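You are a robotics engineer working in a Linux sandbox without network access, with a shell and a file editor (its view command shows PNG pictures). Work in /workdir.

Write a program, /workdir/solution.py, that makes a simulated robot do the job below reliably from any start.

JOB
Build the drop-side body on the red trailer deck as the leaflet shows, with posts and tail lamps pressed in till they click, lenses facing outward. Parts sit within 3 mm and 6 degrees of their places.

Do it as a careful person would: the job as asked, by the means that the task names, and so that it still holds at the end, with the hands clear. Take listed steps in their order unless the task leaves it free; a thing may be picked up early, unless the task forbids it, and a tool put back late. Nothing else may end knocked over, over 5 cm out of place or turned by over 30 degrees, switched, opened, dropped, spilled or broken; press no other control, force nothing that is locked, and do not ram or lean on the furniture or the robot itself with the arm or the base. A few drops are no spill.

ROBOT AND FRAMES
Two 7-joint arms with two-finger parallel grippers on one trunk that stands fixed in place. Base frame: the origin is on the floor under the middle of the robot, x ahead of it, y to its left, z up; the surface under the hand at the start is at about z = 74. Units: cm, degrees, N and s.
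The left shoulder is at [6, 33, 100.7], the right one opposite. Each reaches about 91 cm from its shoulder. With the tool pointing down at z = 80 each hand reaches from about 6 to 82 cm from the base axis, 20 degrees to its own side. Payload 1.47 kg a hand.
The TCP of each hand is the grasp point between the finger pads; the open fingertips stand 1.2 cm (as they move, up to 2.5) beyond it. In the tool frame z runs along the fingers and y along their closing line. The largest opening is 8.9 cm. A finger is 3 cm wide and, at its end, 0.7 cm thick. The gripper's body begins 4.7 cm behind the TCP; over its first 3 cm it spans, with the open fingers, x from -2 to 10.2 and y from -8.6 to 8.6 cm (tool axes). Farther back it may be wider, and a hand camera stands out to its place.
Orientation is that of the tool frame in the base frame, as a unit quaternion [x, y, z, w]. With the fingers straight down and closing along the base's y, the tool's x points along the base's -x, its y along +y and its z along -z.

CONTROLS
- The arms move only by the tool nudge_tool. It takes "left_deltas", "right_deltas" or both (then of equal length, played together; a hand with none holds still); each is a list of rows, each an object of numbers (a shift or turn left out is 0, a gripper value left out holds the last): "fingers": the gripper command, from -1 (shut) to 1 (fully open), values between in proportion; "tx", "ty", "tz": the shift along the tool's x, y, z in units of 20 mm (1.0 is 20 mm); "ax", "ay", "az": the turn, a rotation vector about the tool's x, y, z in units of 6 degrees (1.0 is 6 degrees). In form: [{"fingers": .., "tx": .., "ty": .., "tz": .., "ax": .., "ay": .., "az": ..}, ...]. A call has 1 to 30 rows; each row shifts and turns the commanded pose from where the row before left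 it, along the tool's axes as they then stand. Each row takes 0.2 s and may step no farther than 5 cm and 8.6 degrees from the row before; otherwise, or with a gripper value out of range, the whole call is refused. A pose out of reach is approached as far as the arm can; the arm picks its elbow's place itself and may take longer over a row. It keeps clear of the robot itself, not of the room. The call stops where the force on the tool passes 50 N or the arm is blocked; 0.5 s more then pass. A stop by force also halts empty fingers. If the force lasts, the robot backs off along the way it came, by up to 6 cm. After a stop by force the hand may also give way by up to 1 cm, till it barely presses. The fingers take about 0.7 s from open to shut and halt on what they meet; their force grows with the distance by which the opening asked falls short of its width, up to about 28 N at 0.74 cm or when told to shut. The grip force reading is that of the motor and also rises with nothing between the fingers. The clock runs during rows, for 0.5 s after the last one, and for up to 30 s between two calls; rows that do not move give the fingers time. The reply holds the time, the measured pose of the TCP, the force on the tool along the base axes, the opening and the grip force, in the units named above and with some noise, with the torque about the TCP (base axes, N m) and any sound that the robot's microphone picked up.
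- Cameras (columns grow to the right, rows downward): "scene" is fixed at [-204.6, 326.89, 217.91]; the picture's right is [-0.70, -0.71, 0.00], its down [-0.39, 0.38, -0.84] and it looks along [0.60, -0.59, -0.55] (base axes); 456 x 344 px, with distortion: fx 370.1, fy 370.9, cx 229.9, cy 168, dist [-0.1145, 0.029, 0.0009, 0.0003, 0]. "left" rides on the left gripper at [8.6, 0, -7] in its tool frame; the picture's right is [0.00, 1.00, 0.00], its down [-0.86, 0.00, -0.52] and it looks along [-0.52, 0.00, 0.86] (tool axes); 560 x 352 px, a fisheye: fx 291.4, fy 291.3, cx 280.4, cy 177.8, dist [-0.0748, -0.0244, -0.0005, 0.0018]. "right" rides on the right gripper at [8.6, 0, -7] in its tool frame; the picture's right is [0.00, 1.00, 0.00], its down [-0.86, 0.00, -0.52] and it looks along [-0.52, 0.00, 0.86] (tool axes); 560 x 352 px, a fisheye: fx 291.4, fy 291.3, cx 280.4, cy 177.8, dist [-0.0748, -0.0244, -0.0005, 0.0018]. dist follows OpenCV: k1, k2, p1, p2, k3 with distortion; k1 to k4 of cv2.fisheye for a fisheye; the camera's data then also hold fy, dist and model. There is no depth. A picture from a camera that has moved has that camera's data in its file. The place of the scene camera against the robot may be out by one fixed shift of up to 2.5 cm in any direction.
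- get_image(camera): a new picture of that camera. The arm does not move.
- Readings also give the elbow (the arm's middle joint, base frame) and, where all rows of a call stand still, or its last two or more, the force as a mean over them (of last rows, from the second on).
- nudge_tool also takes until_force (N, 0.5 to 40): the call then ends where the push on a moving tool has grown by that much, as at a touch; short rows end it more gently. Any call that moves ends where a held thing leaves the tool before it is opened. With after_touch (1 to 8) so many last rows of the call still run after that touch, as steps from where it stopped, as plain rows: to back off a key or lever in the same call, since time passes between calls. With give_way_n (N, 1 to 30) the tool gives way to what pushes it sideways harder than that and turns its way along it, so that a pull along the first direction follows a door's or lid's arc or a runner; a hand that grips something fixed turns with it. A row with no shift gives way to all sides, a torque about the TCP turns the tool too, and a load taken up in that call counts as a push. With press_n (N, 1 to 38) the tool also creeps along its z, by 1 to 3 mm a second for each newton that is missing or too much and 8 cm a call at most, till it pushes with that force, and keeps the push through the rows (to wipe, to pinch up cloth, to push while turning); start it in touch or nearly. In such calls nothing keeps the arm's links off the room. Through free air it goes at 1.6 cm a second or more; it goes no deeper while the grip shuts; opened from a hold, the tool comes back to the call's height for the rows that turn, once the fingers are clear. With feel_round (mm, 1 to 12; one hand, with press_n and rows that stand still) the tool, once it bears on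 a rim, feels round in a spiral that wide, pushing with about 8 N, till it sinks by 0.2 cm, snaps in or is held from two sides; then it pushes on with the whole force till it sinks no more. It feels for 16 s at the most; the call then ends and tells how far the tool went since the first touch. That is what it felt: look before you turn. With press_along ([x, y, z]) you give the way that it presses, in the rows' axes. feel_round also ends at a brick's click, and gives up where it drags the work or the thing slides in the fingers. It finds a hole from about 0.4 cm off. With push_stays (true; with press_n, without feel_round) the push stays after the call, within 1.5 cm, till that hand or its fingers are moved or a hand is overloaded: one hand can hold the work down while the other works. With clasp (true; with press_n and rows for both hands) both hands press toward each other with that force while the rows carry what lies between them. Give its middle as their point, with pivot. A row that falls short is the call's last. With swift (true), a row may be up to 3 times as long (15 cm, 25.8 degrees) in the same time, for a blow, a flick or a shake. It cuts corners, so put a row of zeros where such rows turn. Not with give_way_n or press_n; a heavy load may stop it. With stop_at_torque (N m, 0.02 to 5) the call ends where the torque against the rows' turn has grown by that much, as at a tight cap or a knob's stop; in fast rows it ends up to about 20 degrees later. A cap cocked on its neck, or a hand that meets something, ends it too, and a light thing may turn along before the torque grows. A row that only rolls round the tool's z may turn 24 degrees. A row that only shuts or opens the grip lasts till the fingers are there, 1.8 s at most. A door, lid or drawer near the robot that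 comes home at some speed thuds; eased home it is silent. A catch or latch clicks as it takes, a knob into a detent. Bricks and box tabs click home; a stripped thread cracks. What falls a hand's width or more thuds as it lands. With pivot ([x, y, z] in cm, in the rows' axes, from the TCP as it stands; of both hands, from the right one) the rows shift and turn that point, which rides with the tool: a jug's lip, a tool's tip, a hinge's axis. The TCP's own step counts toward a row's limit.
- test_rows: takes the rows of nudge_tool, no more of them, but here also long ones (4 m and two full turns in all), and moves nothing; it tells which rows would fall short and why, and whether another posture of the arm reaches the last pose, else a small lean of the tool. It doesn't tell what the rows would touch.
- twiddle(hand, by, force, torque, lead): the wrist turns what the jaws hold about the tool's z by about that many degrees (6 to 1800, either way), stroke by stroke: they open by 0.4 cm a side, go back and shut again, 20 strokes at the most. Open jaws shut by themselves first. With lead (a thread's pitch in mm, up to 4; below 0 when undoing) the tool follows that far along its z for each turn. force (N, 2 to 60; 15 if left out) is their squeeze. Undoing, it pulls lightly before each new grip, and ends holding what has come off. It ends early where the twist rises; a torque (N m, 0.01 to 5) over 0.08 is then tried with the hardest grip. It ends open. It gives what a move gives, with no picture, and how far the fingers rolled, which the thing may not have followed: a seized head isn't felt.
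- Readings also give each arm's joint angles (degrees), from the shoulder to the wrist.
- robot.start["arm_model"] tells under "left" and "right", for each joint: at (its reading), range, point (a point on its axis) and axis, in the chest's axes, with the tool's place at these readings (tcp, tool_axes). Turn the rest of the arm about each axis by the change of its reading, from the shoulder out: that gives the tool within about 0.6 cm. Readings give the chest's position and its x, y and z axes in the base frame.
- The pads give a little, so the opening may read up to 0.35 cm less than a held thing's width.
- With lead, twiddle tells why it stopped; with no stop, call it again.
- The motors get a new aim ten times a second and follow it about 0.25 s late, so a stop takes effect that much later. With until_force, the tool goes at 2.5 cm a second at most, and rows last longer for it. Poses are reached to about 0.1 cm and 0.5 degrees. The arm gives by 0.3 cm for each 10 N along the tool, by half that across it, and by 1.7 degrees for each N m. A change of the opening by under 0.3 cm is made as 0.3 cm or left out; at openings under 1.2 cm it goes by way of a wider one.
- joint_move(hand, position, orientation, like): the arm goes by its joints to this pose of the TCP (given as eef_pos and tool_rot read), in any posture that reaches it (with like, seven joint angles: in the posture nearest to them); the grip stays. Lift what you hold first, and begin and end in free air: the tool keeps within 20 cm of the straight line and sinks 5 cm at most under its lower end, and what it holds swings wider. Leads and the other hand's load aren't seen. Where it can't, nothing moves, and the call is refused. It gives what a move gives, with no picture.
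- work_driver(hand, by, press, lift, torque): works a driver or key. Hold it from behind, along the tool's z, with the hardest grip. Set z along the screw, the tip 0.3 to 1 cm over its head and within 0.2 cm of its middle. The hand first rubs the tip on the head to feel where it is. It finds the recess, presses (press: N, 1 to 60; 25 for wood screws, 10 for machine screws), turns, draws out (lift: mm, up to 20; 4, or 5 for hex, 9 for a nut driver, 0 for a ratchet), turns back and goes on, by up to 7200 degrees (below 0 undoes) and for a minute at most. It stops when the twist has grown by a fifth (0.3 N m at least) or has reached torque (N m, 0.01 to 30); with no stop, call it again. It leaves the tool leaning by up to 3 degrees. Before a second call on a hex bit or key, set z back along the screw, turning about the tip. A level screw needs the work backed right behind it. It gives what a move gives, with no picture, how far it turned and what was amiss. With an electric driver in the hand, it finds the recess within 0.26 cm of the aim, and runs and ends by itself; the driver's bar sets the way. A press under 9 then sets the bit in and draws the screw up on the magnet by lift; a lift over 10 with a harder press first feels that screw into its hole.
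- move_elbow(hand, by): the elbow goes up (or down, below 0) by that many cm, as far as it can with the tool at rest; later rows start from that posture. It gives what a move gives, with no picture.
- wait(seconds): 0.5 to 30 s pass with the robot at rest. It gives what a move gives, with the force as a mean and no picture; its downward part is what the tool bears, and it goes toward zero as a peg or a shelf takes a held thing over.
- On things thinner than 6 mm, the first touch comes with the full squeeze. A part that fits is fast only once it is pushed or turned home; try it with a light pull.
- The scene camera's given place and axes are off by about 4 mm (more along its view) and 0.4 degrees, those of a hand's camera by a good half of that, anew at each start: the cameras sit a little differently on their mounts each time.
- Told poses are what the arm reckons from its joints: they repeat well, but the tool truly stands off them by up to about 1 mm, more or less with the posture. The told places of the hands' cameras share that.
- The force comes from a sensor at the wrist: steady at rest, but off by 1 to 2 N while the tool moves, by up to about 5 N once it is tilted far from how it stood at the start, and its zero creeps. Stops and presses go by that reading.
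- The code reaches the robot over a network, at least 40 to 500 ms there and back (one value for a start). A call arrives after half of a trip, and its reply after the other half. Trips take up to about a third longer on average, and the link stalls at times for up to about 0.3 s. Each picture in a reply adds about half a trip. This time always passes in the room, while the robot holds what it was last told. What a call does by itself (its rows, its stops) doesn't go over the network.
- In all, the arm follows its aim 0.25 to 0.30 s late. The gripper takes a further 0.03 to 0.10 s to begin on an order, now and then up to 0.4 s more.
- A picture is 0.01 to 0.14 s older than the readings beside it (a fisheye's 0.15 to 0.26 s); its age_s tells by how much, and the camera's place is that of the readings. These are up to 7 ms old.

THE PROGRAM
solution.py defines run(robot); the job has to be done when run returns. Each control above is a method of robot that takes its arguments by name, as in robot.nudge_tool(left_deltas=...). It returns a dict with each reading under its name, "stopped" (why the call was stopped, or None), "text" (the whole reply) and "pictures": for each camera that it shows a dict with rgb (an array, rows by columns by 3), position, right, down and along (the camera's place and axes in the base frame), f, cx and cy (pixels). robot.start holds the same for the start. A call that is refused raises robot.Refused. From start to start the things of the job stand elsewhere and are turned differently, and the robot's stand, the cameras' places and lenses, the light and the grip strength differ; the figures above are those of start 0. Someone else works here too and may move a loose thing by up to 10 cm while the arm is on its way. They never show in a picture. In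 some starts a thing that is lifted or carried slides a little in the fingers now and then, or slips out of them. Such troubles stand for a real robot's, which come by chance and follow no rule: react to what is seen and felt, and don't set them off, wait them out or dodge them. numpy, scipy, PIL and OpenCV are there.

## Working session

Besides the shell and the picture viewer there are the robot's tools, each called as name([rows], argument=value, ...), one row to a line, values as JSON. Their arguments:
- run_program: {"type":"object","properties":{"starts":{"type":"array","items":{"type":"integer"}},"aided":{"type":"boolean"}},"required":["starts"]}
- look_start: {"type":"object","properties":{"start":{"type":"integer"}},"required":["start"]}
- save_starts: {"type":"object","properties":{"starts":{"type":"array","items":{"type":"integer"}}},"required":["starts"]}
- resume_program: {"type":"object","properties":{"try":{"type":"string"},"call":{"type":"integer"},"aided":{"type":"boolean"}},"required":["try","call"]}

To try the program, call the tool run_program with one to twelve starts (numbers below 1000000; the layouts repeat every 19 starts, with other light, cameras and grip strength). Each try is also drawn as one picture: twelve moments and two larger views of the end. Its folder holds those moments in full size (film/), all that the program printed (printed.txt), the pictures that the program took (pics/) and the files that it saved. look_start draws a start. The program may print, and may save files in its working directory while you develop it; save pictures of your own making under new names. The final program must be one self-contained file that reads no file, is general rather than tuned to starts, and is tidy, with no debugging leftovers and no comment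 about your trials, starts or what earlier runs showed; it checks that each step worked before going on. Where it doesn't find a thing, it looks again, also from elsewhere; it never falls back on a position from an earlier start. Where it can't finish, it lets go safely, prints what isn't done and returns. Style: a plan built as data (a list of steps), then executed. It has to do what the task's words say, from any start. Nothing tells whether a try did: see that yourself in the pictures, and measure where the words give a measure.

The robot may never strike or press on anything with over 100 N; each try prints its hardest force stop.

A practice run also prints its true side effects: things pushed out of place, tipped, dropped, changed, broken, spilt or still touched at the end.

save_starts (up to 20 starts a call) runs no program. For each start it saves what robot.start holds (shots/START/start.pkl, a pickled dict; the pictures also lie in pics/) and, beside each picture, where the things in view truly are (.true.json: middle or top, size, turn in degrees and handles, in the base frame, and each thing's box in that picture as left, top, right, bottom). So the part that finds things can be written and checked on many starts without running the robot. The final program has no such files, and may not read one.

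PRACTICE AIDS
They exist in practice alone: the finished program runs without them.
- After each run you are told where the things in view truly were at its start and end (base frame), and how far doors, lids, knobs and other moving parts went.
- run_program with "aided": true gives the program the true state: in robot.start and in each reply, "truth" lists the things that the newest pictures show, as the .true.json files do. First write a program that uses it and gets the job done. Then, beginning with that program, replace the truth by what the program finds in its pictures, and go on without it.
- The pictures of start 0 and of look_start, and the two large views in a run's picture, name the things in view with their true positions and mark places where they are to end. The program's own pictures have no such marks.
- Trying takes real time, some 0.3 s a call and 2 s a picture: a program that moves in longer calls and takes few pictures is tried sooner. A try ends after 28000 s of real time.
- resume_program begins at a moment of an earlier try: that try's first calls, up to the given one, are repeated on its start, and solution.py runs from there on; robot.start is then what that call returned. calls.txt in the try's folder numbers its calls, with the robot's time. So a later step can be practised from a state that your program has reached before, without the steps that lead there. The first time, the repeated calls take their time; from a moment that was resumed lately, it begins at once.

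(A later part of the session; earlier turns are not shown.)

```bash
cd /workdir && cat src/10_geometry.py src/20_shapes.py
```

```text
"""Builds the drop-side body on the trailer deck, step by step as the leaflet shows.

Lengths are in cm, angles in degrees, forces in N.  A pose is a 4 x 4 matrix.
"""
import heapq
import itertools
from collections import defaultdict
from contextlib import suppress
from dataclasses import dataclass, replace
from functools import cached_property, lru_cache, partial

import cv2
import numpy as np
from scipy.spatial.transform import Rotation

HANDS = ("left", "right")
TABLE_Z = 74.0
UP = np.array([0.0, 0.0, 1.0])


# ---------------------------------------------------------------- poses

def pose(position=(0, 0, 0), rotation=None):
    T = np.eye(4)
    T[:3, 3] = position
    if rotation is not None:
        T[:3, :3] = rotation
    return T


def shift(x=0.0, y=0.0, z=0.0):
    return pose((x, y, z))


def rotation_of(vector):
    """The rotation matrix of a rotation vector in degrees."""
    return cv2.Rodrigues(np.radians(np.asarray(vector, float)))[0]


def vector_of(rotation):
    """The rotation vector, in degrees, of a rotation matrix or a pose."""
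    return Rotation.from_matrix(rotation[:3, :3]).as_rotvec(degrees=True)


def turn(x=0.0, y=0.0, z=0.0):
    return pose(rotation=rotation_of((x, y, z)))


def twist(six):
    return pose(six[:3], rotation_of(six[3:]))


def six_of(T):
    return np.r_[T[:3, 3], vector_of(T)]


def inverse(T):
    return np.linalg.inv(T)


def carry(T, points):
    return np.asarray(points, float) @ T[:3, :3].T + T[:3, 3]


def moved(T, by):
    """The pose T shifted along the base axes."""
    return pose(by) @ T


def unit(v):
    return v / (np.linalg.norm(v, axis=-1, keepdims=True) + 1e-12)


def distance(A, B):
    return float(np.linalg.norm(A[:3, 3] - B[:3, 3]))


def angle_between(A, B):
    cosine = (np.trace(A[:3, :3].T @ B[:3, :3]) - 1) / 2
    return float(np.degrees(np.arccos(np.clip(cosine, -1, 1))))


def heading(T):
    return float(np.degrees(np.arctan2(T[1, 0], T[0, 0])))


def between(A, B, share):
    """The pose a share of the way from A to B."""
    rotation = A[:3, :3] @ rotation_of(share * vector_of(A[:3, :3].T @ B[:3, :3]))
    return pose(A[:3, 3] + share * (B[:3, 3] - A[:3, 3]), rotation)


# ---------------------------------------------------------------- solids

(WOOD, BROWN, RED, AMBER, YELLOW, GREEN, BLUE, GREY, WHITE, BLACK, HOLE, STEEL, ANY) = range(13)


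def block(colour, x, y, z, frame=None):
    """A box between the given bounds; a single number stands for minus and plus that much."""
    bounds = np.array([(-b, b) if np.isscalar(b) else b for b in (x, y, z)], float)
    centre = pose(bounds.mean(axis=1))
    return (centre if frame is None else frame @ centre), np.ptp(bounds, axis=1) / 2, colour, False


def rod(colour, radius, z, frame=None):
    """A cylinder along the z axis of its frame."""
    return block(colour, radius, radius, z, frame)[:3] + (True,)


class Solids:
    """A set of boxes and cylinders, each with a frame, half sizes and a colour."""

    def __init__(self, frames, halves, colours, rounds):
        self.frames, self.halves, self.colours, self.rounds = frames, halves, colours, rounds

    @classmethod
    def of(cls, pieces):
        return cls(*(np.array(column) for column in zip(*pieces)))

    @classmethod
    def join(cls, sets):
        columns = ("frames", "halves", "colours", "rounds")
        return cls(*(np.concatenate([getattr(s, c) for s in sets]) for c in columns))

    def at(self, T):
        return Solids(T @ self.frames, self.halves, self.colours, self.rounds)

    def subset(self, which):
        return Solids(self.frames[which], self.halves[which], self.colours[which], self.rounds[which])

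    def gaps(self, points):
        """The signed distance of each point from each solid."""
        local = np.abs((points[None] - self.frames[:, None, :3, 3]) @ self.frames[:, :3, :3])
        if self.rounds.any():
            local[self.rounds, :, 0] = np.hypot(local[self.rounds, :, 0], local[self.rounds, :, 1])
            local[self.rounds, :, 1] = -1e3
        over = local - self.halves[:, None]
        outside = np.maximum(over, 0)
        return np.sqrt(np.einsum("ijk,ijk->ij", outside, outside)) + np.minimum(over.max(axis=2), 0)

    def bounds(self, margin=0.0):
        extents = np.einsum("nij,nj->ni", np.abs(self.frames[:, :3, :3]), self.halves) + margin
        return self.frames[:, :3, 3] - extents, self.frames[:, :3, 3] + extents

    def fill(self, origin, cell, counts):
        """Which points of a grid lie well inside the solids."""
        filled = np.zeros(counts, bool)
        firsts, ends = (np.clip(np.ceil((bound - origin) / cell), 0, counts).astype(int) for bound in self.bounds())
        for i in np.nonzero((ends > firsts).all(axis=1))[0]:
            cells = np.mgrid[tuple(map(slice, firsts[i], ends[i]))].reshape(3, -1)
            filled[tuple(cells)] |= self.subset([i]).gaps(origin + cells.T * cell)[0] < -0.2
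        return filled

    def meet(self, points, margin):
        """Whether any of the points comes nearer than the margin to any of the solids."""
        lows, highs = self.bounds(margin)
        near = ((highs > points.min(axis=0)) & (lows < points.max(axis=0))).all(axis=1)
        if not near.any():
            return False
        points = points[((points > lows[near].min(axis=0)) & (points < highs[near].max(axis=0))).all(axis=1)]
        return bool(len(points)) and bool((self.subset(near).gaps(points) < margin).any())

    def cast(self, origin, rays):
        """For each unit ray from the origin: the range, colour and normal of what it meets first."""
        offset = self.frames[:, :3, 3] - origin
        radius = np.linalg.norm(self.halves, axis=1)
        along = rays @ offset.T
        ray, solid = np.nonzero(((offset ** 2).sum(axis=1) - along ** 2 < radius ** 2) & (along > -radius))
        axes, half, is_round = self.frames[solid, :3, :3], self.halves[solid], self.rounds[solid]
        start = -np.einsum("nij,ni->nj", axes, offset[solid])
        way = np.einsum("nij,ni->nj", axes, rays[ray])
        way[np.abs(way) < 1e-9] = 1e-9
        enter, leave = (-np.sign(way) * half - start) / way, (np.sign(way) * half - start) / way
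        s, w = start[is_round, :2], way[is_round, :2]
        a, b = (w * w).sum(axis=1), (s * w).sum(axis=1)
        root = b * b - a * ((s * s).sum(axis=1) - half[is_round, 0] ** 2)
        spread = np.where(root > 0, np.sqrt(np.abs(root)), -1.0)
        enter[is_round, :2], leave[is_round, :2] = ((-b - spread) / a)[:, None], ((-b + spread) / a)[:, None]
        near = enter.max(axis=1)
        hits = np.nonzero((near < leave.min(axis=1)) & (near > 0))[0]
        hits = hits[np.argsort(-near[hits])]
        face = enter[hits].argmax(axis=1)
        normal = -np.sign(way[hits]) * np.eye(3)[face]
        curved = is_round[hits] & (face < 2)
        normal[curved] = unit((start[hits] + near[hits, None] * way[hits])[curved] * (1, 1, 0))
        ranges, colours, normals = np.full(len(rays), 1e4), np.full(len(rays), ANY), np.zeros((len(rays), 3))
        ranges[ray[hits]] = near[hits]
        colours[ray[hits]] = self.colours[solid[hits]]
        normals[ray[hits]] = np.einsum("nij,nj->ni", axes[hits], normal)
        return ranges, colours, normals


@dataclass
class Body:
    """Solids with points on their edges, to test for clearance."""
    solids: Solids
    points: np.ndarray

    @classmethod
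    def join(cls, bodies):
        return cls(Solids.join([body.solids for body in bodies]), np.vstack([body.points for body in bodies]))

    def at(self, T):
        return Body(self.solids.at(T), carry(T, self.points))

    def touches(self, other, margin=0.0):
        return other.solids.meet(self.points, margin) or self.solids.meet(other.points, margin)


def spaced(half, step):
    """The middles of equal pieces, about a step long, of the span from -half to half."""
    count = max(1, int(round(2 * half / step)))
    return (np.arange(count) + 0.5) * 2 * half / count - half


def sample_box(half, step):
    """Rows of point, direction and 0 for the edges; rows of point, normal and area for the faces."""
    edges, faces = [], []
    for a, b, c in ((0, 1, 2), (1, 2, 0), (2, 0, 1)):
        for along, sb, sc in itertools.product(spaced(half[a], step), (-1, 1), (-1, 1)):
            row = np.zeros(7)
            row[[a, b, c, 3 + a]] = along, sb * half[b], sc * half[c], 1
            edges.append(row)
        us, vs = spaced(half[b], 2.5 * step), spaced(half[c], 2.5 * step)
        area = 4 * half[b] * half[c] / (len(us) * len(vs))
        for side, u, v in itertools.product((-1, 1), us, vs):
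            row = np.zeros(7)
            row[[a, b, c, 3 + a, 6]] = side * half[a], u, v, side, area
            faces.append(row)
    return np.array(edges), np.array(faces)


def sample_rod(half, step):
    """As for a box, with -1 for the rims.  Points on the axis, with the radius, stand for the outline."""
    radius, length = half[0], half[2]
    edges = [(0, 0, z, 0, 0, 1, radius) for z in spaced(length, step)]
    edges += [(radius * np.cos(a), radius * np.sin(a), z, -np.sin(a), np.cos(a), 0, -1)
              for a in spaced(np.pi, min(step / radius, 0.6)) for z in (-length, length)]
    heights, around = spaced(length, 2.5 * step), spaced(np.pi, 0.8)
    area = 4 * np.pi * radius * length / (len(heights) * len(around))
    faces = [(radius * np.cos(a), radius * np.sin(a), z, np.cos(a), np.sin(a), 0, area)
             for a in around for z in heights]
    faces += [(ring * np.cos(a), ring * np.sin(a), z, 0, 0, np.sign(z), np.pi * radius ** 2 / len(around) / 2)
              for ring in (0.45 * radius, 0.87 * radius) for a in around for z in (-length, length)]
    return np.array(edges, float), np.array(faces, float)


def carry_samples(T, rows):
    return np.c_[carry(T, rows[:, :3]), rows[:, 3:6] @ T[:3, :3].T, rows[:, 6:]]


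class Shape:
    """The model of one thing: its solids, and points sampled along their edges and over their faces."""

    def __init__(self, solids, edges, faces):
        self.solids, self.edges, self.faces = solids, edges, faces
        self.edge_points, self.edge_ways, (self.edge_radii, self.edge_steps) = edges[:, :3], edges[:, 3:6], edges[:, 6:].T
        self.face_points, self.face_normals = faces[:, :3], faces[:, 3:6]
        self.face_areas, self.face_colours = faces[:, 6], faces[:, 7].astype(int)
        self.centre = (self.face_points.min(axis=0) + self.face_points.max(axis=0)) / 2
        self.radius = np.linalg.norm(self.face_points - self.centre, axis=1).max()

    @classmethod
    def of(cls, pieces, step):
        solids, edges, faces = Solids.of(pieces), [], []
        for frame, half, colour, is_round in pieces:
            edge, face = (carry_samples(frame, rows) for rows in (sample_rod if is_round else sample_box)(half, step))
            edges.append(np.c_[edge, np.full(len(edge), step)])
            faces.append(np.c_[face, np.full(len(face), colour)])
        edges, faces = np.vstack(edges), np.vstack(faces)
        return cls(solids, edges[(solids.gaps(edges[:, :3]).min(axis=0) > -0.01) | (edges[:, 6] > 0)],
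                   faces[solids.gaps(faces[:, :3] + 0.004 * faces[:, 3:6]).min(axis=0) > 0])

    @classmethod
    def group(cls, members):
        """One shape of several, each given with its pose."""
        return cls(Solids.join([shape.solids.at(T) for shape, T in members]),
                   np.vstack([carry_samples(T, shape.edges) for shape, T in members]),
                   np.vstack([carry_samples(T, shape.faces) for shape, T in members]))

    @cached_property
    def body(self):
        cells = np.unique(np.floor(self.edge_points / 0.45), axis=0, return_index=True)[1]
        return Body(self.solids, self.edge_points[cells])


# ---------------------------------------------------------------- the shapes of the kit

# The deck's frame lies in the middle of its top, with x toward the tail lamps.  Every part's frame
# lies where the part bears when it is fitted, with z up.  A holder's frame lies on the table.
DECK_HEIGHT = 4.6
POST_HEIGHT = 5.2
POCKET_DEPTH = 0.82
CRADLE_HEIGHT = 6.92
POST_HOLES = [(x, y) for x in (-16, 0, 16) for y in (-8, 8)]
LAMP_SLOTS = [(19.8, -5.5), (19.8, 5.5)]
ALONG_X = turn(y=90)
BOTH_SIDES = (np.eye(4), turn(z=180))
UPSIDE_DOWN = shift(z=4.6) @ turn(y=180)  # of a panel


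def ledge_pieces():
    """The front ledge with its two pockets, and the rear one with its two slots."""
    rims = [((-22.18, -21.45), 7.0), ((-18.45, -17.05), 7.0), ((-21.45, -18.45), (-7.0, -5.32)),
            ((-21.45, -18.45), (0.52, 3.75)), ((-21.45, -18.45), (5.3, 7.0)),
            ((-21.45, -20.75), (3.75, 5.3)), ((-19.2, -18.45), (3.75, 5.3))]
    return ([block(GREY, x, y, (-POCKET_DEPTH, 0)) for x, y in rims]
            + [block(GREY, (-22.18, -17.05), 7.0, (-1.75, -POCKET_DEPTH)), block(GREY, (17.05, 21.18), 8.5, (-1.75, 0))]
            + [block(HOLE, 0.24, 0.55, (0, 0.012), shift(x, y)) for x, y in LAMP_SLOTS])


def deck_shape():
    return Shape.of([block(RED, 17.05, 9.08, (-1.75, 0)), block(WOOD, 15.2, 7.19, (0, 0.012)),
                     block(ANY, 16.0, 6.0, (-DECK_HEIGHT, -1.75))] + ledge_pieces()
                    + [block(HOLE, 0.49, 0.49, (0, 0.012), shift(x, y)) for x, y in POST_HOLES], 0.2)


def post_shape():
    ribs = [block(RED, 0.27, 0.27, (0, POST_HEIGHT), shift(x, y)) for x in (-0.53, 0.53) for y in (-0.53, 0.53)]
    return Shape.of(ribs + [block(RED, 0.38, 0.38, (0, POST_HEIGHT)), block(RED, 0.42, 0.42, (-1.1, 0)),
                            block(RED, 0.33, 0.33, (-1.3, -1.1)), rod(STEEL, 0.25, (POST_HEIGHT, 6.2))], 0.12)


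def panel_shape(colour, crest=False, stripes=False):
    pieces = [block(colour, 6.9, 0.3, (0, 4.6)), block(colour, 7.55, 0.2, (0, 4.6))]
    if crest:
        pieces.append(block(colour, 5.45, 0.23, (4.6, 6.8)))
        pieces += [block(colour, (-0.7, 0), 0.23, 1.3, side @ shift(6.2, 0, 5.7) @ turn(y=-34.3)) for side in BOTH_SIDES]
    painted = Shape.of(pieces + stripes * [block(ANY, 6.4, 0.31, (0.5, 4.1))], 0.2)
    return Shape(painted.solids, Shape.of(pieces, 0.2).edges, painted.faces)


def bow_shape():
    outline = [(0, 6.65), (3.0, 6.5), (5.8, 6.1), (7.0, 5.6), (7.75, 4.7), (8.0, 3.6), (8.0, 1.3)]
    pieces = []
    for side in BOTH_SIDES:
        for (x0, z0), (x1, z1) in zip(outline, outline[1:]):
            slope = np.degrees(np.arctan2(z0 - z1, x1 - x0))
            pieces.append(block(STEEL, (-0.05, np.hypot(x1 - x0, z1 - z0) + 0.05), 0.5, 0.27,
                                side @ shift(x0, 0, z0) @ turn(y=slope)))
        pieces += [rod(STEEL, 0.7, (0, 1.3), side @ shift(8.0)), block(STEEL, (0.5, 0.75), 0.5, (6.85, 8.0), side)]
    return Shape.of(pieces, 0.15)


def pole_shape():
    return Shape.of([rod(STEEL, 0.41, 17.3, ALONG_X)]
                    + [rod(BLACK, 0.56, (17.3, 17.8), side @ ALONG_X) for side in BOTH_SIDES], 0.2)


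def lamp_shape():
    lenses = [block(colour, (0.5, 0.7), 0.48, (0.06, 1.56), shift(0, y))
              for colour, y in ((RED, -1.05), (AMBER, 0), (RED, 1.05))]
    return Shape.of(lenses + [block(BLACK, 0.5, 1.7, (0, 1.62)), block(BLACK, 0.19, 0.5, (-1.02, 0))], 0.1)


def toolbox_shape():
    latches = [block(ANY, 1.44, 0.27, (1.55, 2.7), shift(0, y)) for y in (-1.6, 1.6)]
    return Shape.of([block(GREEN, 1.33, 2.75, (0, 2.5)), block(GREEN, 1.39, 2.8, (2.5, 3.05))] + latches, 0.15)


def extinguisher_shape():
    return Shape.of([rod(RED, 0.66, (0, 1.3)), rod(STEEL, 0.67, (1.3, 2.43)), rod(RED, 0.66, (2.43, 3.1)),
                     rod(RED, 0.56, (3.1, 3.4)), rod(RED, 0.4, (3.4, 3.7)), rod(BLACK, 0.28, (3.7, 4.28))], 0.1)


def comb_shape():
    teeth = [block(BROWN, 0.8, 0.2, (0.8, 2.2), shift(x, 3.3 * slot + y))
             for x in (-5.8, 5.8) for slot in np.arange(6) - 2.5 for y in (-0.54, 0.54)]
    return Shape.of([block(BROWN, 7.03, 9.7, (0, 0.8))] + teeth, 0.25)


def pole_rest_shape():
    forks = [block(BROWN, 0.6, (0.5, 1.0), (2.95, 3.9), shift(x) @ side) for x in (-10, 10) for side in BOTH_SIDES]
    return Shape.of([block(BROWN, 11.0, 1.5, (0, 0.6))] + forks
                    + [block(BROWN, 0.6, 1.0, (0.6, 2.95), shift(x)) for x in (-10, 10)], 0.25)


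def board_shape(x, y, height):
    return Shape.of([block(BROWN, x, y, (0, height))], 0.25)


def lamp_block_shape():
    return Shape.of([block(BROWN, 1.98, 3.6, (0, 1.5))]
                    + [block(HOLE, 0.57, 0.3, (1.5, 1.512), shift(0, y)) for y in (-2, 2)], 0.2)


def leaflet_shape():
    return Shape.of([block(WHITE, (0, 0.3), 21.0, (0, 29.8), shift(z=0.6) @ turn(y=29)),
                     block(ANY, (0.4, 15.0), 15.0, (0, 0.3))], 0.6)


# ---------------------------------------------------------------- the gripper

WIDE_OPEN = 8.9
HALF_FINGER = 1.5
DOWN = turn(y=180)


def fingertip(opening):
    """How far the fingertips stand beyond the TCP."""
    return float(np.interp(opening, (2.7, 4.3, 5.8, 7.4, WIDE_OPEN), (2.5, 2.35, 2.1, 1.7, 1.2)))


def finger_pieces(opening, shut_to=None):
    """The fingers with their links and the palm; with shut_to, all the room that they sweep in shutting."""
    shut_to = opening if shut_to is None else shut_to
    tip, inner, outer = fingertip(shut_to), shut_to / 2, opening / 2
    return ([block(BLACK, HALF_FINGER, (inner, outer + 0.7), (tip - 1.6, tip), side) for side in BOTH_SIDES]
            + [block(BLACK, HALF_FINGER, (inner, outer + 1.3), (tip - 4.4, tip - 1.6), side) for side in BOTH_SIDES]
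            + [block(BLACK, 1.6, (inner + 0.3, outer + 2.8), (tip - 6.4, tip - 4.4), side) for side in BOTH_SIDES]
            + [block(BLACK, 2.0, outer + 4.3, (-9.0, tip - 6.4))])


def housing_pieces():
    """The gripper's housing, its camera and the wrist."""
    return [block(ANY, 3.6, 5.4, (-17.0, -7.0)), block(ANY, (-5.9, -3.0), 1.8, (-12.0, -7.8)),
            block(ANY, (3.0, 10.9), 2.4, (-10.6, -6.3)), rod(ANY, 4.8, (-30.0, -17.0))]


@lru_cache(maxsize=None)
def hand_body(opening, shut_to=None):
    """The room that a hand needs: itself with a margin that is narrow at the fingers and wider behind them."""
    pieces = finger_pieces(opening, shut_to) + housing_pieces()
    margins = [0.1] * 4 + [0.3] * 2 + [0.6] * (len(pieces) - 6)
    shape = Shape.of([(frame, half + margin, colour, is_round)
                      for (frame, half, colour, is_round), margin in zip(pieces, margins)], 1.0)
    return Body(shape.solids, np.vstack([shape.edge_points, shape.face_points]))
```

```bash
cd /workdir && cat src/25_kinds.py src/30_vision.py
```

```text
# ---------------------------------------------------------------- the kinds of things, and how to hold them

FEW_LEANS = (0, -20, 20)
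LEANS = (0, -15, 15, -30, 30, -45, 45)
STEEP_LEANS = LEANS + (-60, 60)


@dataclass(eq=False)
class Grip:
    tool: np.ndarray   # the pose of the TCP in the part's frame
    width: float
    cost: float = 0.0
    play: float = 1.6  # how much wider the fingers stand as they come and go
    hold: int = -1     # grips that differ only by a symmetry of the part share this number

    @property
    def opening(self):
        return min(WIDE_OPEN, self.width + self.play)

    def closes_at(self, opening):
        """Whether shut fingers with this reading can have the part between them."""
        return max(self.width - 0.38, 0.2) < opening < self.width + 0.4

    @cached_property
    def body(self):
        return hand_body(self.opening, self.width).at(self.tool)


def pinches(frame, width, depth, leans=LEANS, cost=0.0, play=Grip.play):
    """Grips that close along the y axis of a frame and reach down its z axis, so far past its origin."""
    grips = []
    for lean in leans:
        tip = turn(y=lean) @ shift(-HALF_FINGER * np.clip(lean / 30, -1, 1))
        lowest = tip[2, 3] - HALF_FINGER * abs(tip[2, 0])
        tool = frame @ shift(z=-depth - lowest) @ tip @ DOWN @ shift(z=-fingertip(width))
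        grips += [Grip(tool @ side, width, cost + (lean / 18) ** 2, play) for side in BOTH_SIDES]
    return grips


def even_turns(count):
    return [turn(z=360 * i / count) for i in range(count)]


@dataclass(eq=False)
class Kind:
    name: str
    shape: Shape
    colours: tuple      # the colours that give it away
    rests: tuple = ()   # how it can lie on a flat top: its turn, and the yaw after which that looks the same
    twins: tuple = (np.eye(4),)  # the turns that leave it as it is
    holds: tuple = ()   # its grips, apart from those that its twins add
    entry: float = 0.0  # how far it sinks from the first touch of its socket to its seat
    clicks: bool = False
    load: tuple = ()    # the parts that it holds at first, with their poses
    slack: tuple = (0.45, 5.0)  # how far it may seem to be off its seat, in cm and degrees
    marks: tuple = ()   # the heights of dark lines on its faces that tell its top from its foot

    @property
    def is_long(self):
        return self.shape.radius > 5

    @cached_property
    def grips(self):
        grips = {}
        for number, hold in enumerate(self.holds):
            behind_fingers = hold.body.solids.subset(slice(6, None))
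            if not behind_fingers.meet(self.shape.body.points, 0.0):
                for tool in (twin @ hold.tool for twin in self.twins):
                    grips.setdefault(tuple(np.round(tool, 2).ravel() + 0.0), replace(hold, tool=tool, hold=number))
        return list(grips.values())

    def twin_near(self, T, other):
        """Of the poses in which the thing looks as it does at T, the one that is turned least from another."""
        return min((T @ twin for twin in self.twins), key=lambda T: angle_between(T, other))

    def lying(self, height):
        """Its poses at rest on a top of this height, over the origin, each with its period of yaw."""
        return [(shift(z=height - carry(T, self.shape.face_points)[:, 2].min())
                 @ pose(-carry(T, self.shape.centre) * (1, 1, 0)) @ T, period) for T, period in self.rests]


def lamp_kind():
    """A lying lamp is taken low by its ends, which leaves their upper half to the other hand."""
    front, back = shift(0.5) @ turn(y=90), shift(-0.5) @ turn(y=-90)
    holds = (pinches(shift(z=1.6), 3.4, 0.7, (0, -15, 15, -30, 30))
             + pinches(shift(z=-0.87) @ front, 3.4, 0.83, (0,), cost=1)
             + pinches(shift(z=-0.87) @ back, 3.4, 1.03, (0,), cost=1)
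             + pinches(shift(z=0.8) @ front, 3.4, 0.83, STEEP_LEANS, play=1.2)
             + pinches(shift(z=0.2) @ front, 3.4, 0.83, (45, 52), cost=4)
             + pinches(shift(z=1.4) @ front, 3.4, 0.83, (-45, -52), cost=4)
             + pinches(shift(z=0.3) @ front @ turn(z=90), 2.64, 0.83, STEEP_LEANS, cost=3, play=1.2)
             + pinches(shift(z=0.8) @ back, 3.4, 1.03)
             + pinches(turn(x=180), 3.4, 0.62, (0, -30, 30), cost=2))
    rests = ((turn(y=-90), 360), (turn(y=90), 360), (turn(x=180), 360))
    return Kind("tail lamp", lamp_shape(), (RED, AMBER, BLACK), rests, holds=holds, entry=1.02, clicks=True)


def toolbox_kind():
    lid, end = shift(z=3.05), shift(0, 2.75, 1.5) @ turn(x=-90)
    holds = (pinches(lid @ turn(z=90), 2.8, 1.7) + pinches(lid, 5.6, 1.7, cost=1)
             + pinches(shift(1.39, 0, -0.45) @ turn(y=90), 5.5, 2.0, (0,), cost=2)
             + pinches(shift(1.39, 0, 1.5) @ turn(y=90), 5.5, 2.0, FEW_LEANS, cost=3)
             + pinches(turn(x=180), 5.5, 1.2, cost=3) + pinches(turn(x=180) @ turn(z=90), 2.7, 1.2, cost=3)
             + pinches(end @ turn(z=90), 2.8, 1.5, cost=3))
    rests = ((np.eye(4), 180), (turn(y=90), 360), (turn(x=180), 180), (turn(x=90), 360))
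    return Kind("toolbox", toolbox_shape(), (GREEN,), rests, BOTH_SIDES, holds, POCKET_DEPTH)


def extinguisher_kind():
    holds = (pinches(shift(z=3.4), 1.35, 1.9, STEEP_LEANS)
             + pinches(shift(0.65, 0, -0.3) @ turn(y=90), 1.35, 1.12, (0, 20), cost=2)
             + pinches(shift(0.65, 0, 1.7) @ turn(y=90), 1.35, 1.12, cost=2))
    rests = ((np.eye(4), 1), (turn(y=90), 360))
    return Kind("fire extinguisher", extinguisher_shape(), (RED,), rests, even_turns(12), holds, POCKET_DEPTH)


def post_kind():
    holds = pinches(shift(z=POST_HEIGHT), 1.6, 2.45) + pinches(turn(x=180), 1.6, 1.5, FEW_LEANS, cost=3)
    for z, leans in ((0.9, (0, 20)), (2.6, LEANS), (4.4, (0, -20))):
        holds += pinches(shift(0.8, 0, z) @ turn(y=90), 1.6, 1.35, leans, cost=2)
    return Kind("post", post_shape(), (RED,), ((turn(y=90), 360),), even_turns(4), holds, 1.3, clicks=True)


def panel_kind(name, colour, marks, height=4.6, thickness=0.6, **looks):
    holds = pinches(shift(7.55, 0, 2.3) @ turn(y=90), thickness, 2.6, cost=4)
    for x, cost in ((0, 0), (2.5, 1), (4.5, 2.5)):
        holds += pinches(shift(x, 0, height), thickness, 1.9, STEEP_LEANS, cost)
    for x in (0, 4.5):
        holds += pinches(shift(x) @ turn(y=180), thickness, 1.9, cost=4)
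    for x in (0, -3.8, 3.8) + ((-2.0, 2.0) if "crest" in looks else (-6.0, 6.0)):
        holds += pinches(shift(x, 0.3, height / 2) @ turn(x=-90), height, 0.47, FEW_LEANS, 3 + abs(x) / 2, play=1.2)
    rests = ((turn(x=90), 360),)
    return Kind(name, panel_shape(colour, **looks), (colour,), rests, BOTH_SIDES, holds, POST_HEIGHT,
                slack=(0.16, 3.0), marks=marks)


def bow_kind():
    holds = pinches(shift(z=CRADLE_HEIGHT), 1.0, 1.1) + pinches(shift(4.0, 0, 6.63), 1.0, 1.1, cost=2)
    for x, z, slope in ((2.6, 6.52, 3), (4.4, 6.3, 8), (6.4, 5.85, 23), (8.0, 3.0, 90)):
        for side in (1, -1):
            station = shift(side * x, 0, z) @ turn(y=side * slope)
            holds += pinches(station @ shift(y=0.5) @ turn(x=-90), 0.55, 0.85, FEW_LEANS, cost=2 + x / 3)
        if slope > 10:
            holds += pinches(station @ shift(z=0.27), 1.0, 1.1, (0, -30, 30), cost=30)
    holds += pinches(shift(3.0, 0, 6.25) @ turn(y=180), 1.0, 1.1, (0, -30, 30), cost=5)
    return Kind("roof bow", bow_shape(), (STEEL,), ((turn(x=90), 360),), BOTH_SIDES, holds, 1.1, slack=(0.3, 2.5))


def pole_kind():
    holds = [grip for x, cost in ((3.2, 0), (6.0, 1), (12.8, 6), (15.2, 9)) for grip in
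             pinches(shift(x), 0.8, 0.9, (0, -20, 20, -40, 40, 60), cost) + pinches(shift(x), 0.8, 0.35, (0,), cost + 4)]
    twins = [side @ turn(x=roll) for side in BOTH_SIDES for roll in range(0, 360, 20)]
    return Kind("ridge pole", pole_shape(), (STEEL,), ((np.eye(4), 180),), twins, holds, 1.1, slack=(0.16, 3.0))


def holder_kind(name, shape, colours, period, load=(), holds=()):
    return Kind(name, shape, colours, ((np.eye(4), period),), holds=holds, load=load)


LAMP, TOOLBOX, EXTINGUISHER = lamp_kind(), toolbox_kind(), extinguisher_kind()
POST, BOW, POLE = post_kind(), bow_kind(), pole_kind()
SIDE_PANEL = panel_kind("side panel", GREY, (1.02, 2.04, 3.06))
TAILGATE = panel_kind("tailgate", YELLOW, (0.75,), stripes=True)
HEADBOARD = panel_kind("headboard", BLUE, (), 6.8, 0.46, crest=True)

DECK = holder_kind("deck", deck_shape(), (RED, GREY), 360)
LEDGES = Shape.of(ledge_pieces(), 0.2)
POST_BLOCK = holder_kind("post block", board_shape(7.05, 4.4, 2.0), (RED,), 180,
                         [(POST, shift(x, y, 2.0)) for x in (-4.7, 0, 4.7) for y in (-2.35, 2.35)])
COMB = holder_kind("panel comb", comb_shape(), (GREY, YELLOW, BLUE), 360,
                   [(kind, shift(0, 3.3 * (slot - 2.5), 0.8))
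                    for slot, kind in enumerate([SIDE_PANEL] * 4 + [TAILGATE, HEADBOARD])],
                   [grip for x in (-5.8, 5.8) for y in (-8.25, -4.95, 8.25)
                    for grip in pinches(shift(x, y, 2.2), 1.5, 0.8, (0, -15, 15), play=0.9)])
BOW_RACK = holder_kind("bow rack", board_shape(9.15, 5.4, 1.0), (STEEL,), 180, [(BOW, shift(0, y, 1.0)) for y in (-4, 0, 4)])
POLE_REST = holder_kind("pole rest", pole_rest_shape(), (STEEL, BROWN), 180, [(POLE, shift(z=3.4))])
LAMP_BLOCK = holder_kind("lamp block", lamp_block_shape(), (BROWN,), 180)
LEAFLET = holder_kind("leaflet", leaflet_shape(), (WHITE,), 360)


@dataclass
class Step:
    """Parts of one kind that go to these seats on the deck, in any order."""
    kind: Kind
    seats: list


PLAN = [
    Step(LAMP, [shift(x, y) for x, y in LAMP_SLOTS]),
    Step(EXTINGUISHER, [shift(-19.97, 4.53, -POCKET_DEPTH)]),
    Step(TOOLBOX, [shift(-19.95, -2.4, -POCKET_DEPTH)]),
    Step(POST, [shift(x, y) for x, y in POST_HOLES]),
    Step(SIDE_PANEL, [shift(x, y) for x in (-8, 8) for y in (-8, 8)]),
    Step(TAILGATE, [shift(16) @ turn(z=90)]),
    Step(HEADBOARD, [shift(-16) @ turn(z=90)]),
    Step(BOW, [shift(x, 0, POST_HEIGHT) @ turn(z=90) for x in (-16, 0, 16)]),
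    Step(POLE, [shift(z=POST_HEIGHT + CRADLE_HEIGHT + 0.45)]),
]


# ---------------------------------------------------------------- pictures

# For each colour: its log(R/G) and log(B/G), their spreads, and its least and greatest brightness
# against the table's.
PALETTE = {
    WOOD: (0.19, -0.29, 0.07, 0.10, 0.25, 3.0),
    BROWN: (0.36, -0.38, 0.10, 0.13, 0.15, 3.0),
    RED: (1.25, -0.08, 0.35, 0.17, 0.20, 3.0),
    AMBER: (0.50, -1.50, 0.17, 0.55, 0.55, 3.0),
    YELLOW: (0.22, -1.50, 0.11, 0.55, 0.45, 3.0),
    GREEN: (-0.75, -0.50, 0.30, 0.16, 0.20, 3.0),
    BLUE: (-0.50, 0.58, 0.22, 0.22, 0.20, 3.0),
    GREY: (-0.01, 0.00, 0.06, 0.07, 0.33, 3.0),
    WHITE: (0.02, -0.04, 0.05, 0.07, 0.65, 9.0),
    STEEL: (0.08, -0.07, 0.05, 0.06, 0.45, 9.0),
    BLACK: (0.10, -0.05, 0.25, 0.18, 0.00, 0.40),
}
TABLE_TINT = np.array([1.21, 1.0, 0.75])


def camera_pose(picture):
    axes = np.array([picture["right"], picture["down"], picture["along"]]).T
    return pose(picture["position"], Rotation.from_matrix(axes).as_matrix())


def white_balance(rgb):
    """The gains that give the wooden table, which fills most of the picture, its usual tint."""
    sample = rgb[5:200, 100:460].reshape(-1, 3) + 1.0
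    a, b = np.log(sample[:, 0] / sample[:, 1]), np.log(sample[:, 2] / sample[:, 1])
    wood = (np.abs(a - 0.19) < 0.17) & (np.abs(b + 0.29) < 0.17) & (sample[:, 1] > 50)
    return TABLE_TINT / np.exp([np.median(a[wood]), 0, np.median(b[wood])]) if wood.sum() > 3000 else np.ones(3)


def tint_error(seen, expected):
    """How far a tint is off; being still more vivid than a vivid colour hardly counts."""
    error = seen - expected
    return np.where(error * expected > 0, 0.3 * error, error) if abs(expected) > 0.55 else error


class View:
    """One picture of a hand camera, with the pose of the tool from which it was taken."""

    def __init__(self, hand, picture, tool, mount, balance, opening=8.9):
        self.hand, self.tool, self.mount, self.opening = hand, tool, mount, opening
        self.focal = np.array([picture["f"], picture["fy"]])
        self.centre = np.array([picture["cx"], picture["cy"]])
        self.dist = np.asarray(picture["dist"], float)
        self.image = (picture["rgb"] * balance).astype(np.float32)

    @property
    def camera(self):
        return self.tool @ self.mount

    @cached_property
    def fingers(self):
        return Solids.of(finger_pieces(self.opening)).at(self.tool)

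    @cached_property
    def coarse_rays(self):
        height, width = self.image.shape[:2]
        return self.rays(np.stack(np.meshgrid(np.arange(2, width, 4), np.arange(2, height, 4)), axis=-1))

    def render(self, solids):
        """Maps of the range and the colour that these solids and the hand's own fingers would show."""
        ranges, colours, _ = Solids.join([solids, self.fingers]).cast(self.camera[:3, 3], self.coarse_rays.reshape(-1, 3))
        return [cv2.resize(values.reshape(self.coarse_rays.shape[:2]).astype(np.float32), self.image.shape[1::-1],
                           interpolation=cv2.INTER_NEAREST) for values in (ranges, colours)]

    def shows(self, point):
        ray = point - self.camera[:3, 3]
        return self.pixels(point)[1] and self.fingers.cast(self.camera[:3, 3], unit(ray)[None])[0][0] > np.linalg.norm(ray)

    def _stretch(self, angle):
        return 1 + np.polyval(np.r_[self.dist[::-1], 0], angle * angle)

    def pixels(self, points):
        """Where points of the base frame lie in the picture, and whether they lie well inside it."""
        local = carry(inverse(self.camera), points)
        radius = np.hypot(local[..., 0], local[..., 1]) + 1e-9
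        angle = np.arctan2(radius, local[..., 2])
        pixels = self.centre + self.focal * local[..., :2] * (angle * self._stretch(angle) / radius)[..., None]
        height, width = self.image.shape[:2]
        inside = (angle < 1.03) & (pixels > 4).all(axis=-1) & (pixels < (width - 5, height - 5)).all(axis=-1)
        return pixels, inside

    def rays(self, pixels):
        """The unit directions, in the base frame, in which these pixels look."""
        flat = (pixels - self.centre) / self.focal
        bent = np.linalg.norm(flat, axis=-1) + 1e-9
        angle = bent.copy()
        for _ in range(10):
            angle = bent / self._stretch(angle)
        local = np.concatenate([flat * (np.sin(angle) / bent)[..., None], np.cos(angle)[..., None]], axis=-1)
        return local @ self.camera[:3, :3].T

    @cached_property
    def likeness(self):
        """For each colour, a map of how well each pixel agrees with it, from 0 to 1."""
        smooth = cv2.GaussianBlur(self.image, (0, 0), 0.9)
        logs = np.log(smooth + 6)
        a, b = logs[..., 0] - logs[..., 1], logs[..., 2] - logs[..., 1]
        value = smooth.max(axis=2)
        wood = (np.abs(a - 0.19) < 0.1) & (np.abs(b + 0.29) < 0.12) & (value > 45)
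        level = float(np.median(value[wood])) if wood.sum() > 2000 else 120.0
        grain = (2.0 / (smooth.mean(axis=2) + 6)) ** 2
        maps = np.empty((ANY + 1,) + a.shape, np.float32)
        for colour, (a0, b0, sa, sb, darkest, brightest) in PALETTE.items():
            off = tint_error(a, a0) ** 2 / (sa * sa + grain) + tint_error(b, b0) ** 2 / (sb * sb + grain)
            lit = np.clip((value / level - darkest) / 0.1 + 1, 0, 1)
            lit *= np.clip((brightest - value / level) / 0.15 + 1, 0, 1)
            maps[colour] = lit / (1 + (off / 4) ** 2)
        maps[HOLE] = np.clip((0.75 - value / level) / 0.3, 0, 1)
        maps[STEEL] = maps[[STEEL, GREY, WHITE]].max(axis=0)
        maps[ANY] = 0.6
        return maps

    def shades(self, pixels):
        """The logarithm of the brightness at a table of pixels."""
        return np.log(cv2.remap(self.image.sum(axis=2), pixels.astype(np.float32), None, cv2.INTER_LINEAR) + 20)

    def agreement(self, colours, pixels):
        height, width = self.image.shape[:2]
        column = np.clip(np.rint(pixels[..., 0]).astype(int), 0, width - 1)
        row = np.clip(np.rint(pixels[..., 1]).astype(int), 0, height - 1)
        return self.likeness[colours, row, column]


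@dataclass
class Edges:
    """The points of a model's edges that a view should show, with the colours on their two sides."""
    points: np.ndarray
    ways: np.ndarray
    before: np.ndarray
    after: np.ndarray
    weights: np.ndarray


def expected_edges(view, shape, T, others):
    """The edges of a shape at pose T that the view shows clear of other edges."""
    eye, focal = view.camera[:3, 3], view.focal[0]
    points, ways = carry(T, shape.edge_points), shape.edge_ways @ T[:3, :3].T
    on_axis = shape.edge_radii > 0
    middles, axes, radii = points[on_axis], ways[on_axis], shape.edge_radii[on_axis, None]
    aside = np.cross(middles - eye, axes)
    sine = np.minimum(radii / np.linalg.norm(aside, axis=1, keepdims=True), 1)
    middles, aside = middles + radii * sine * np.cross(unit(aside), axes), unit(aside) * radii * np.sqrt(1 - sine ** 2)
    order = np.r_[np.nonzero(~on_axis)[0], np.tile(np.nonzero(on_axis)[0], 2)]
    points, ways = np.vstack([points[~on_axis], middles + aside, middles - aside]), ways[order]
    steps, sharp = shape.edge_steps[order], shape.edge_radii[order] == 0
    ranges = np.linalg.norm(points - eye, axis=1)
    rays = (points - eye) / ranges[:, None]
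    across = np.cross(rays, ways)
    length = focal * steps * np.linalg.norm(across, axis=1) / ranges
    stride = np.maximum(1, (3.0 / (length + 1e-6)).astype(int))
    keep = view.pixels(points)[1] & (np.arange(len(points)) // 4 % stride == 0) & (stride < 12)
    scene = Solids.join([shape.solids.at(T), others])
    keep[keep] = scene.cast(eye, rays[keep])[0] > ranges[keep] - 0.08
    points, ways, rays, across = points[keep], ways[keep], rays[keep], unit(across[keep])
    sides = [scene.cast(eye, unit(rays + offset / focal * across))[1:] for offset in (-2.6, -0.4, 0.4, 2.6)]
    (c0, n0), (c1, n1), (c2, n2), (c3, n3) = sides
    flat = ((n0 * n1).sum(axis=1) > 0.9) & ((n2 * n3).sum(axis=1) > 0.9)
    crease = sharp[keep] & (c1 == c2) & ((n1 * n2).sum(axis=1) < 0.5) & flat & ~np.isin(c1, (BLACK, HOLE, STEEL, ANY))
    alike = np.isin(c1, (BLACK, HOLE)) & np.isin(c2, (BLACK, HOLE))
    good = (c0 == c1) & (c2 == c3) & ((c1 != c2) | crease) & ~alike
    weights = np.minimum(length * stride, 5.0)[keep] / 5.0 * np.where(crease, 0.4, 1.0)
    back = inverse(T)
    return Edges(carry(back, points[good]), ways[good] @ T[:3, :3], c1[good], c2[good], weights[good])


def match_edges(view, edges, T, reach):
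    """Looks across each expected edge for the real one, up to reach pixels off.

    Returns the rays to the edges found, and how much each is to be trusted (0 to 1).
    """
    points, ways = carry(T, edges.points), edges.ways @ T[:3, :3].T
    pixels = view.pixels(points)[0]
    along = unit(view.pixels(points + 0.01 * ways)[0] - pixels)
    across = np.c_[-along[:, 1], along[:, 0]]
    steps = np.arange(-2 * int(reach) - 6, 2 * int(reach) + 7) / 2
    line = (pixels[:, None] + steps[None, :, None] * across[:, None]).astype(np.float32)
    profile = sum(cv2.remap(view.image, line + (offset * along[:, None]).astype(np.float32), None,
                            cv2.INTER_LINEAR, borderMode=cv2.BORDER_REPLICATE) for offset in (-1.5, 0, 1.5)) / 3
    jump = (profile[:, 8:-4] + profile[:, 9:-3] - profile[:, 4:-8] - profile[:, 3:-9]) / 2
    level = (profile[:, 8:-4] + profile[:, 4:-8]).mean(axis=2) / 2 + 25
    shade = jump.mean(axis=2, keepdims=True)
    strength = np.sqrt(shade[..., 0] ** 2 + ((jump - shade) ** 2).sum(axis=2)) / level
    fits = ((0.15 + view.agreement(edges.before[:, None], line[:, 1:-11]))
            * (0.15 + view.agreement(edges.after[:, None], line[:, 11:-1]))) / 1.3
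    peak = np.zeros(strength.shape, bool)
    peak[:, 1:-1] = (strength[:, 1:-1] >= strength[:, :-2]) & (strength[:, 1:-1] > strength[:, 2:])
    worth = peak * fits * np.clip((strength - 0.05) / 0.2, 0, 1)
    best = (worth * np.exp(-0.7 * (steps[6:-6] / reach) ** 2)).argmax(axis=1)
    rows = np.arange(len(best))
    window = profile[rows[:, None], best[:, None] + np.arange(1, 12)]
    low, high = window[:, :2].mean(axis=1), window[:, -2:].mean(axis=1)
    share = np.einsum("nkc,nc->nk", window[:, 1:-1] - low[:, None], high - low)
    share /= ((high - low) ** 2).sum(axis=1)[:, None] + 1e-6
    offset = steps[6:-6][best] + np.clip(0.5 * (0.5 - share).sum(axis=1), -1, 1)
    return view.rays(pixels + offset[:, None] * across), np.sqrt(worth[rows, best])


def edge_errors(view, edges, T, rays):
    """The misfit of each edge in pixels, and its gradient for a shift of the edge's point."""
    points = carry(T, edges.points)
    offsets = points - view.camera[:3, 3]
    slope = unit(np.cross(rays, edges.ways @ T[:3, :3].T)) * view.focal[0]
    slope /= np.linalg.norm(offsets, axis=1)[:, None]
    return (slope * offsets).sum(axis=1), slope, points


def twist_slopes(frame, slope, points):
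    """The gradient of the misfits for a twist of the points in the given frame."""
    slope, arm = slope @ frame[:3, :3], carry(inverse(frame), points)
    return np.c_[slope, np.radians(np.cross(arm, slope))]


@dataclass
class Fit:
    T: np.ndarray
    support: float      # the share of the expected edges that were found in place
    amount: float       # how much edge was expected
    spread: np.ndarray  # the uncertainty left in each of the six freedoms
    merit: float = 0.0

    def good(self, support=0.45, amount=6.0):
        return self.support >= support and self.amount >= amount


def fit_shape(shape, guess, freedom, sights, reaches=(6, 3, 2), pivot=None):
    """Refines the pose of a shape from its edges.

    sights lists (view, other solids).  freedom gives the spread of the guess along and about the
    axes of pivot, a frame that rides with the shape.
    """
    pivot = np.eye(4) if pivot is None else pivot
    freedom, state = np.maximum(np.asarray(freedom, float), 1e-4), np.zeros(6)
    T, normal, found, amount = guess, np.diag(freedom ** -2), 0.0, 0.0
    for reach in reaches:
        matched = []
        for view, others in sights:
            edges = expected_edges(view, shape, T, others)
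            if len(edges.points):
                matched.append((view, edges) + match_edges(view, edges, T, reach))
        for scale in (0.5 * reach, 0.35 * reach, 0.25 * reach):
            normal, pull, found, amount = np.diag(freedom ** -2), -state / freedom ** 2, 0.0, 0.0
            for view, edges, rays, trust in matched:
                error, slope, points = edge_errors(view, edges, T, rays)
                slopes = twist_slopes(T @ pivot, slope, points)
                weight = edges.weights * trust / (1 + (error / scale) ** 2) ** 2
                normal += slopes.T @ (slopes * weight[:, None])
                pull -= slopes.T @ (weight * error)
                found += float(edges.weights @ (np.minimum(1.5 * trust, 1) * (np.abs(error) < 1.2)))
                amount += float(edges.weights.sum())
            state = state + np.linalg.solve(normal, pull)
            T = guess @ pivot @ twist(state) @ inverse(pivot)
    return Fit(T, found / max(amount, 1e-6), amount, np.sqrt(np.diag(np.linalg.inv(normal))))
```

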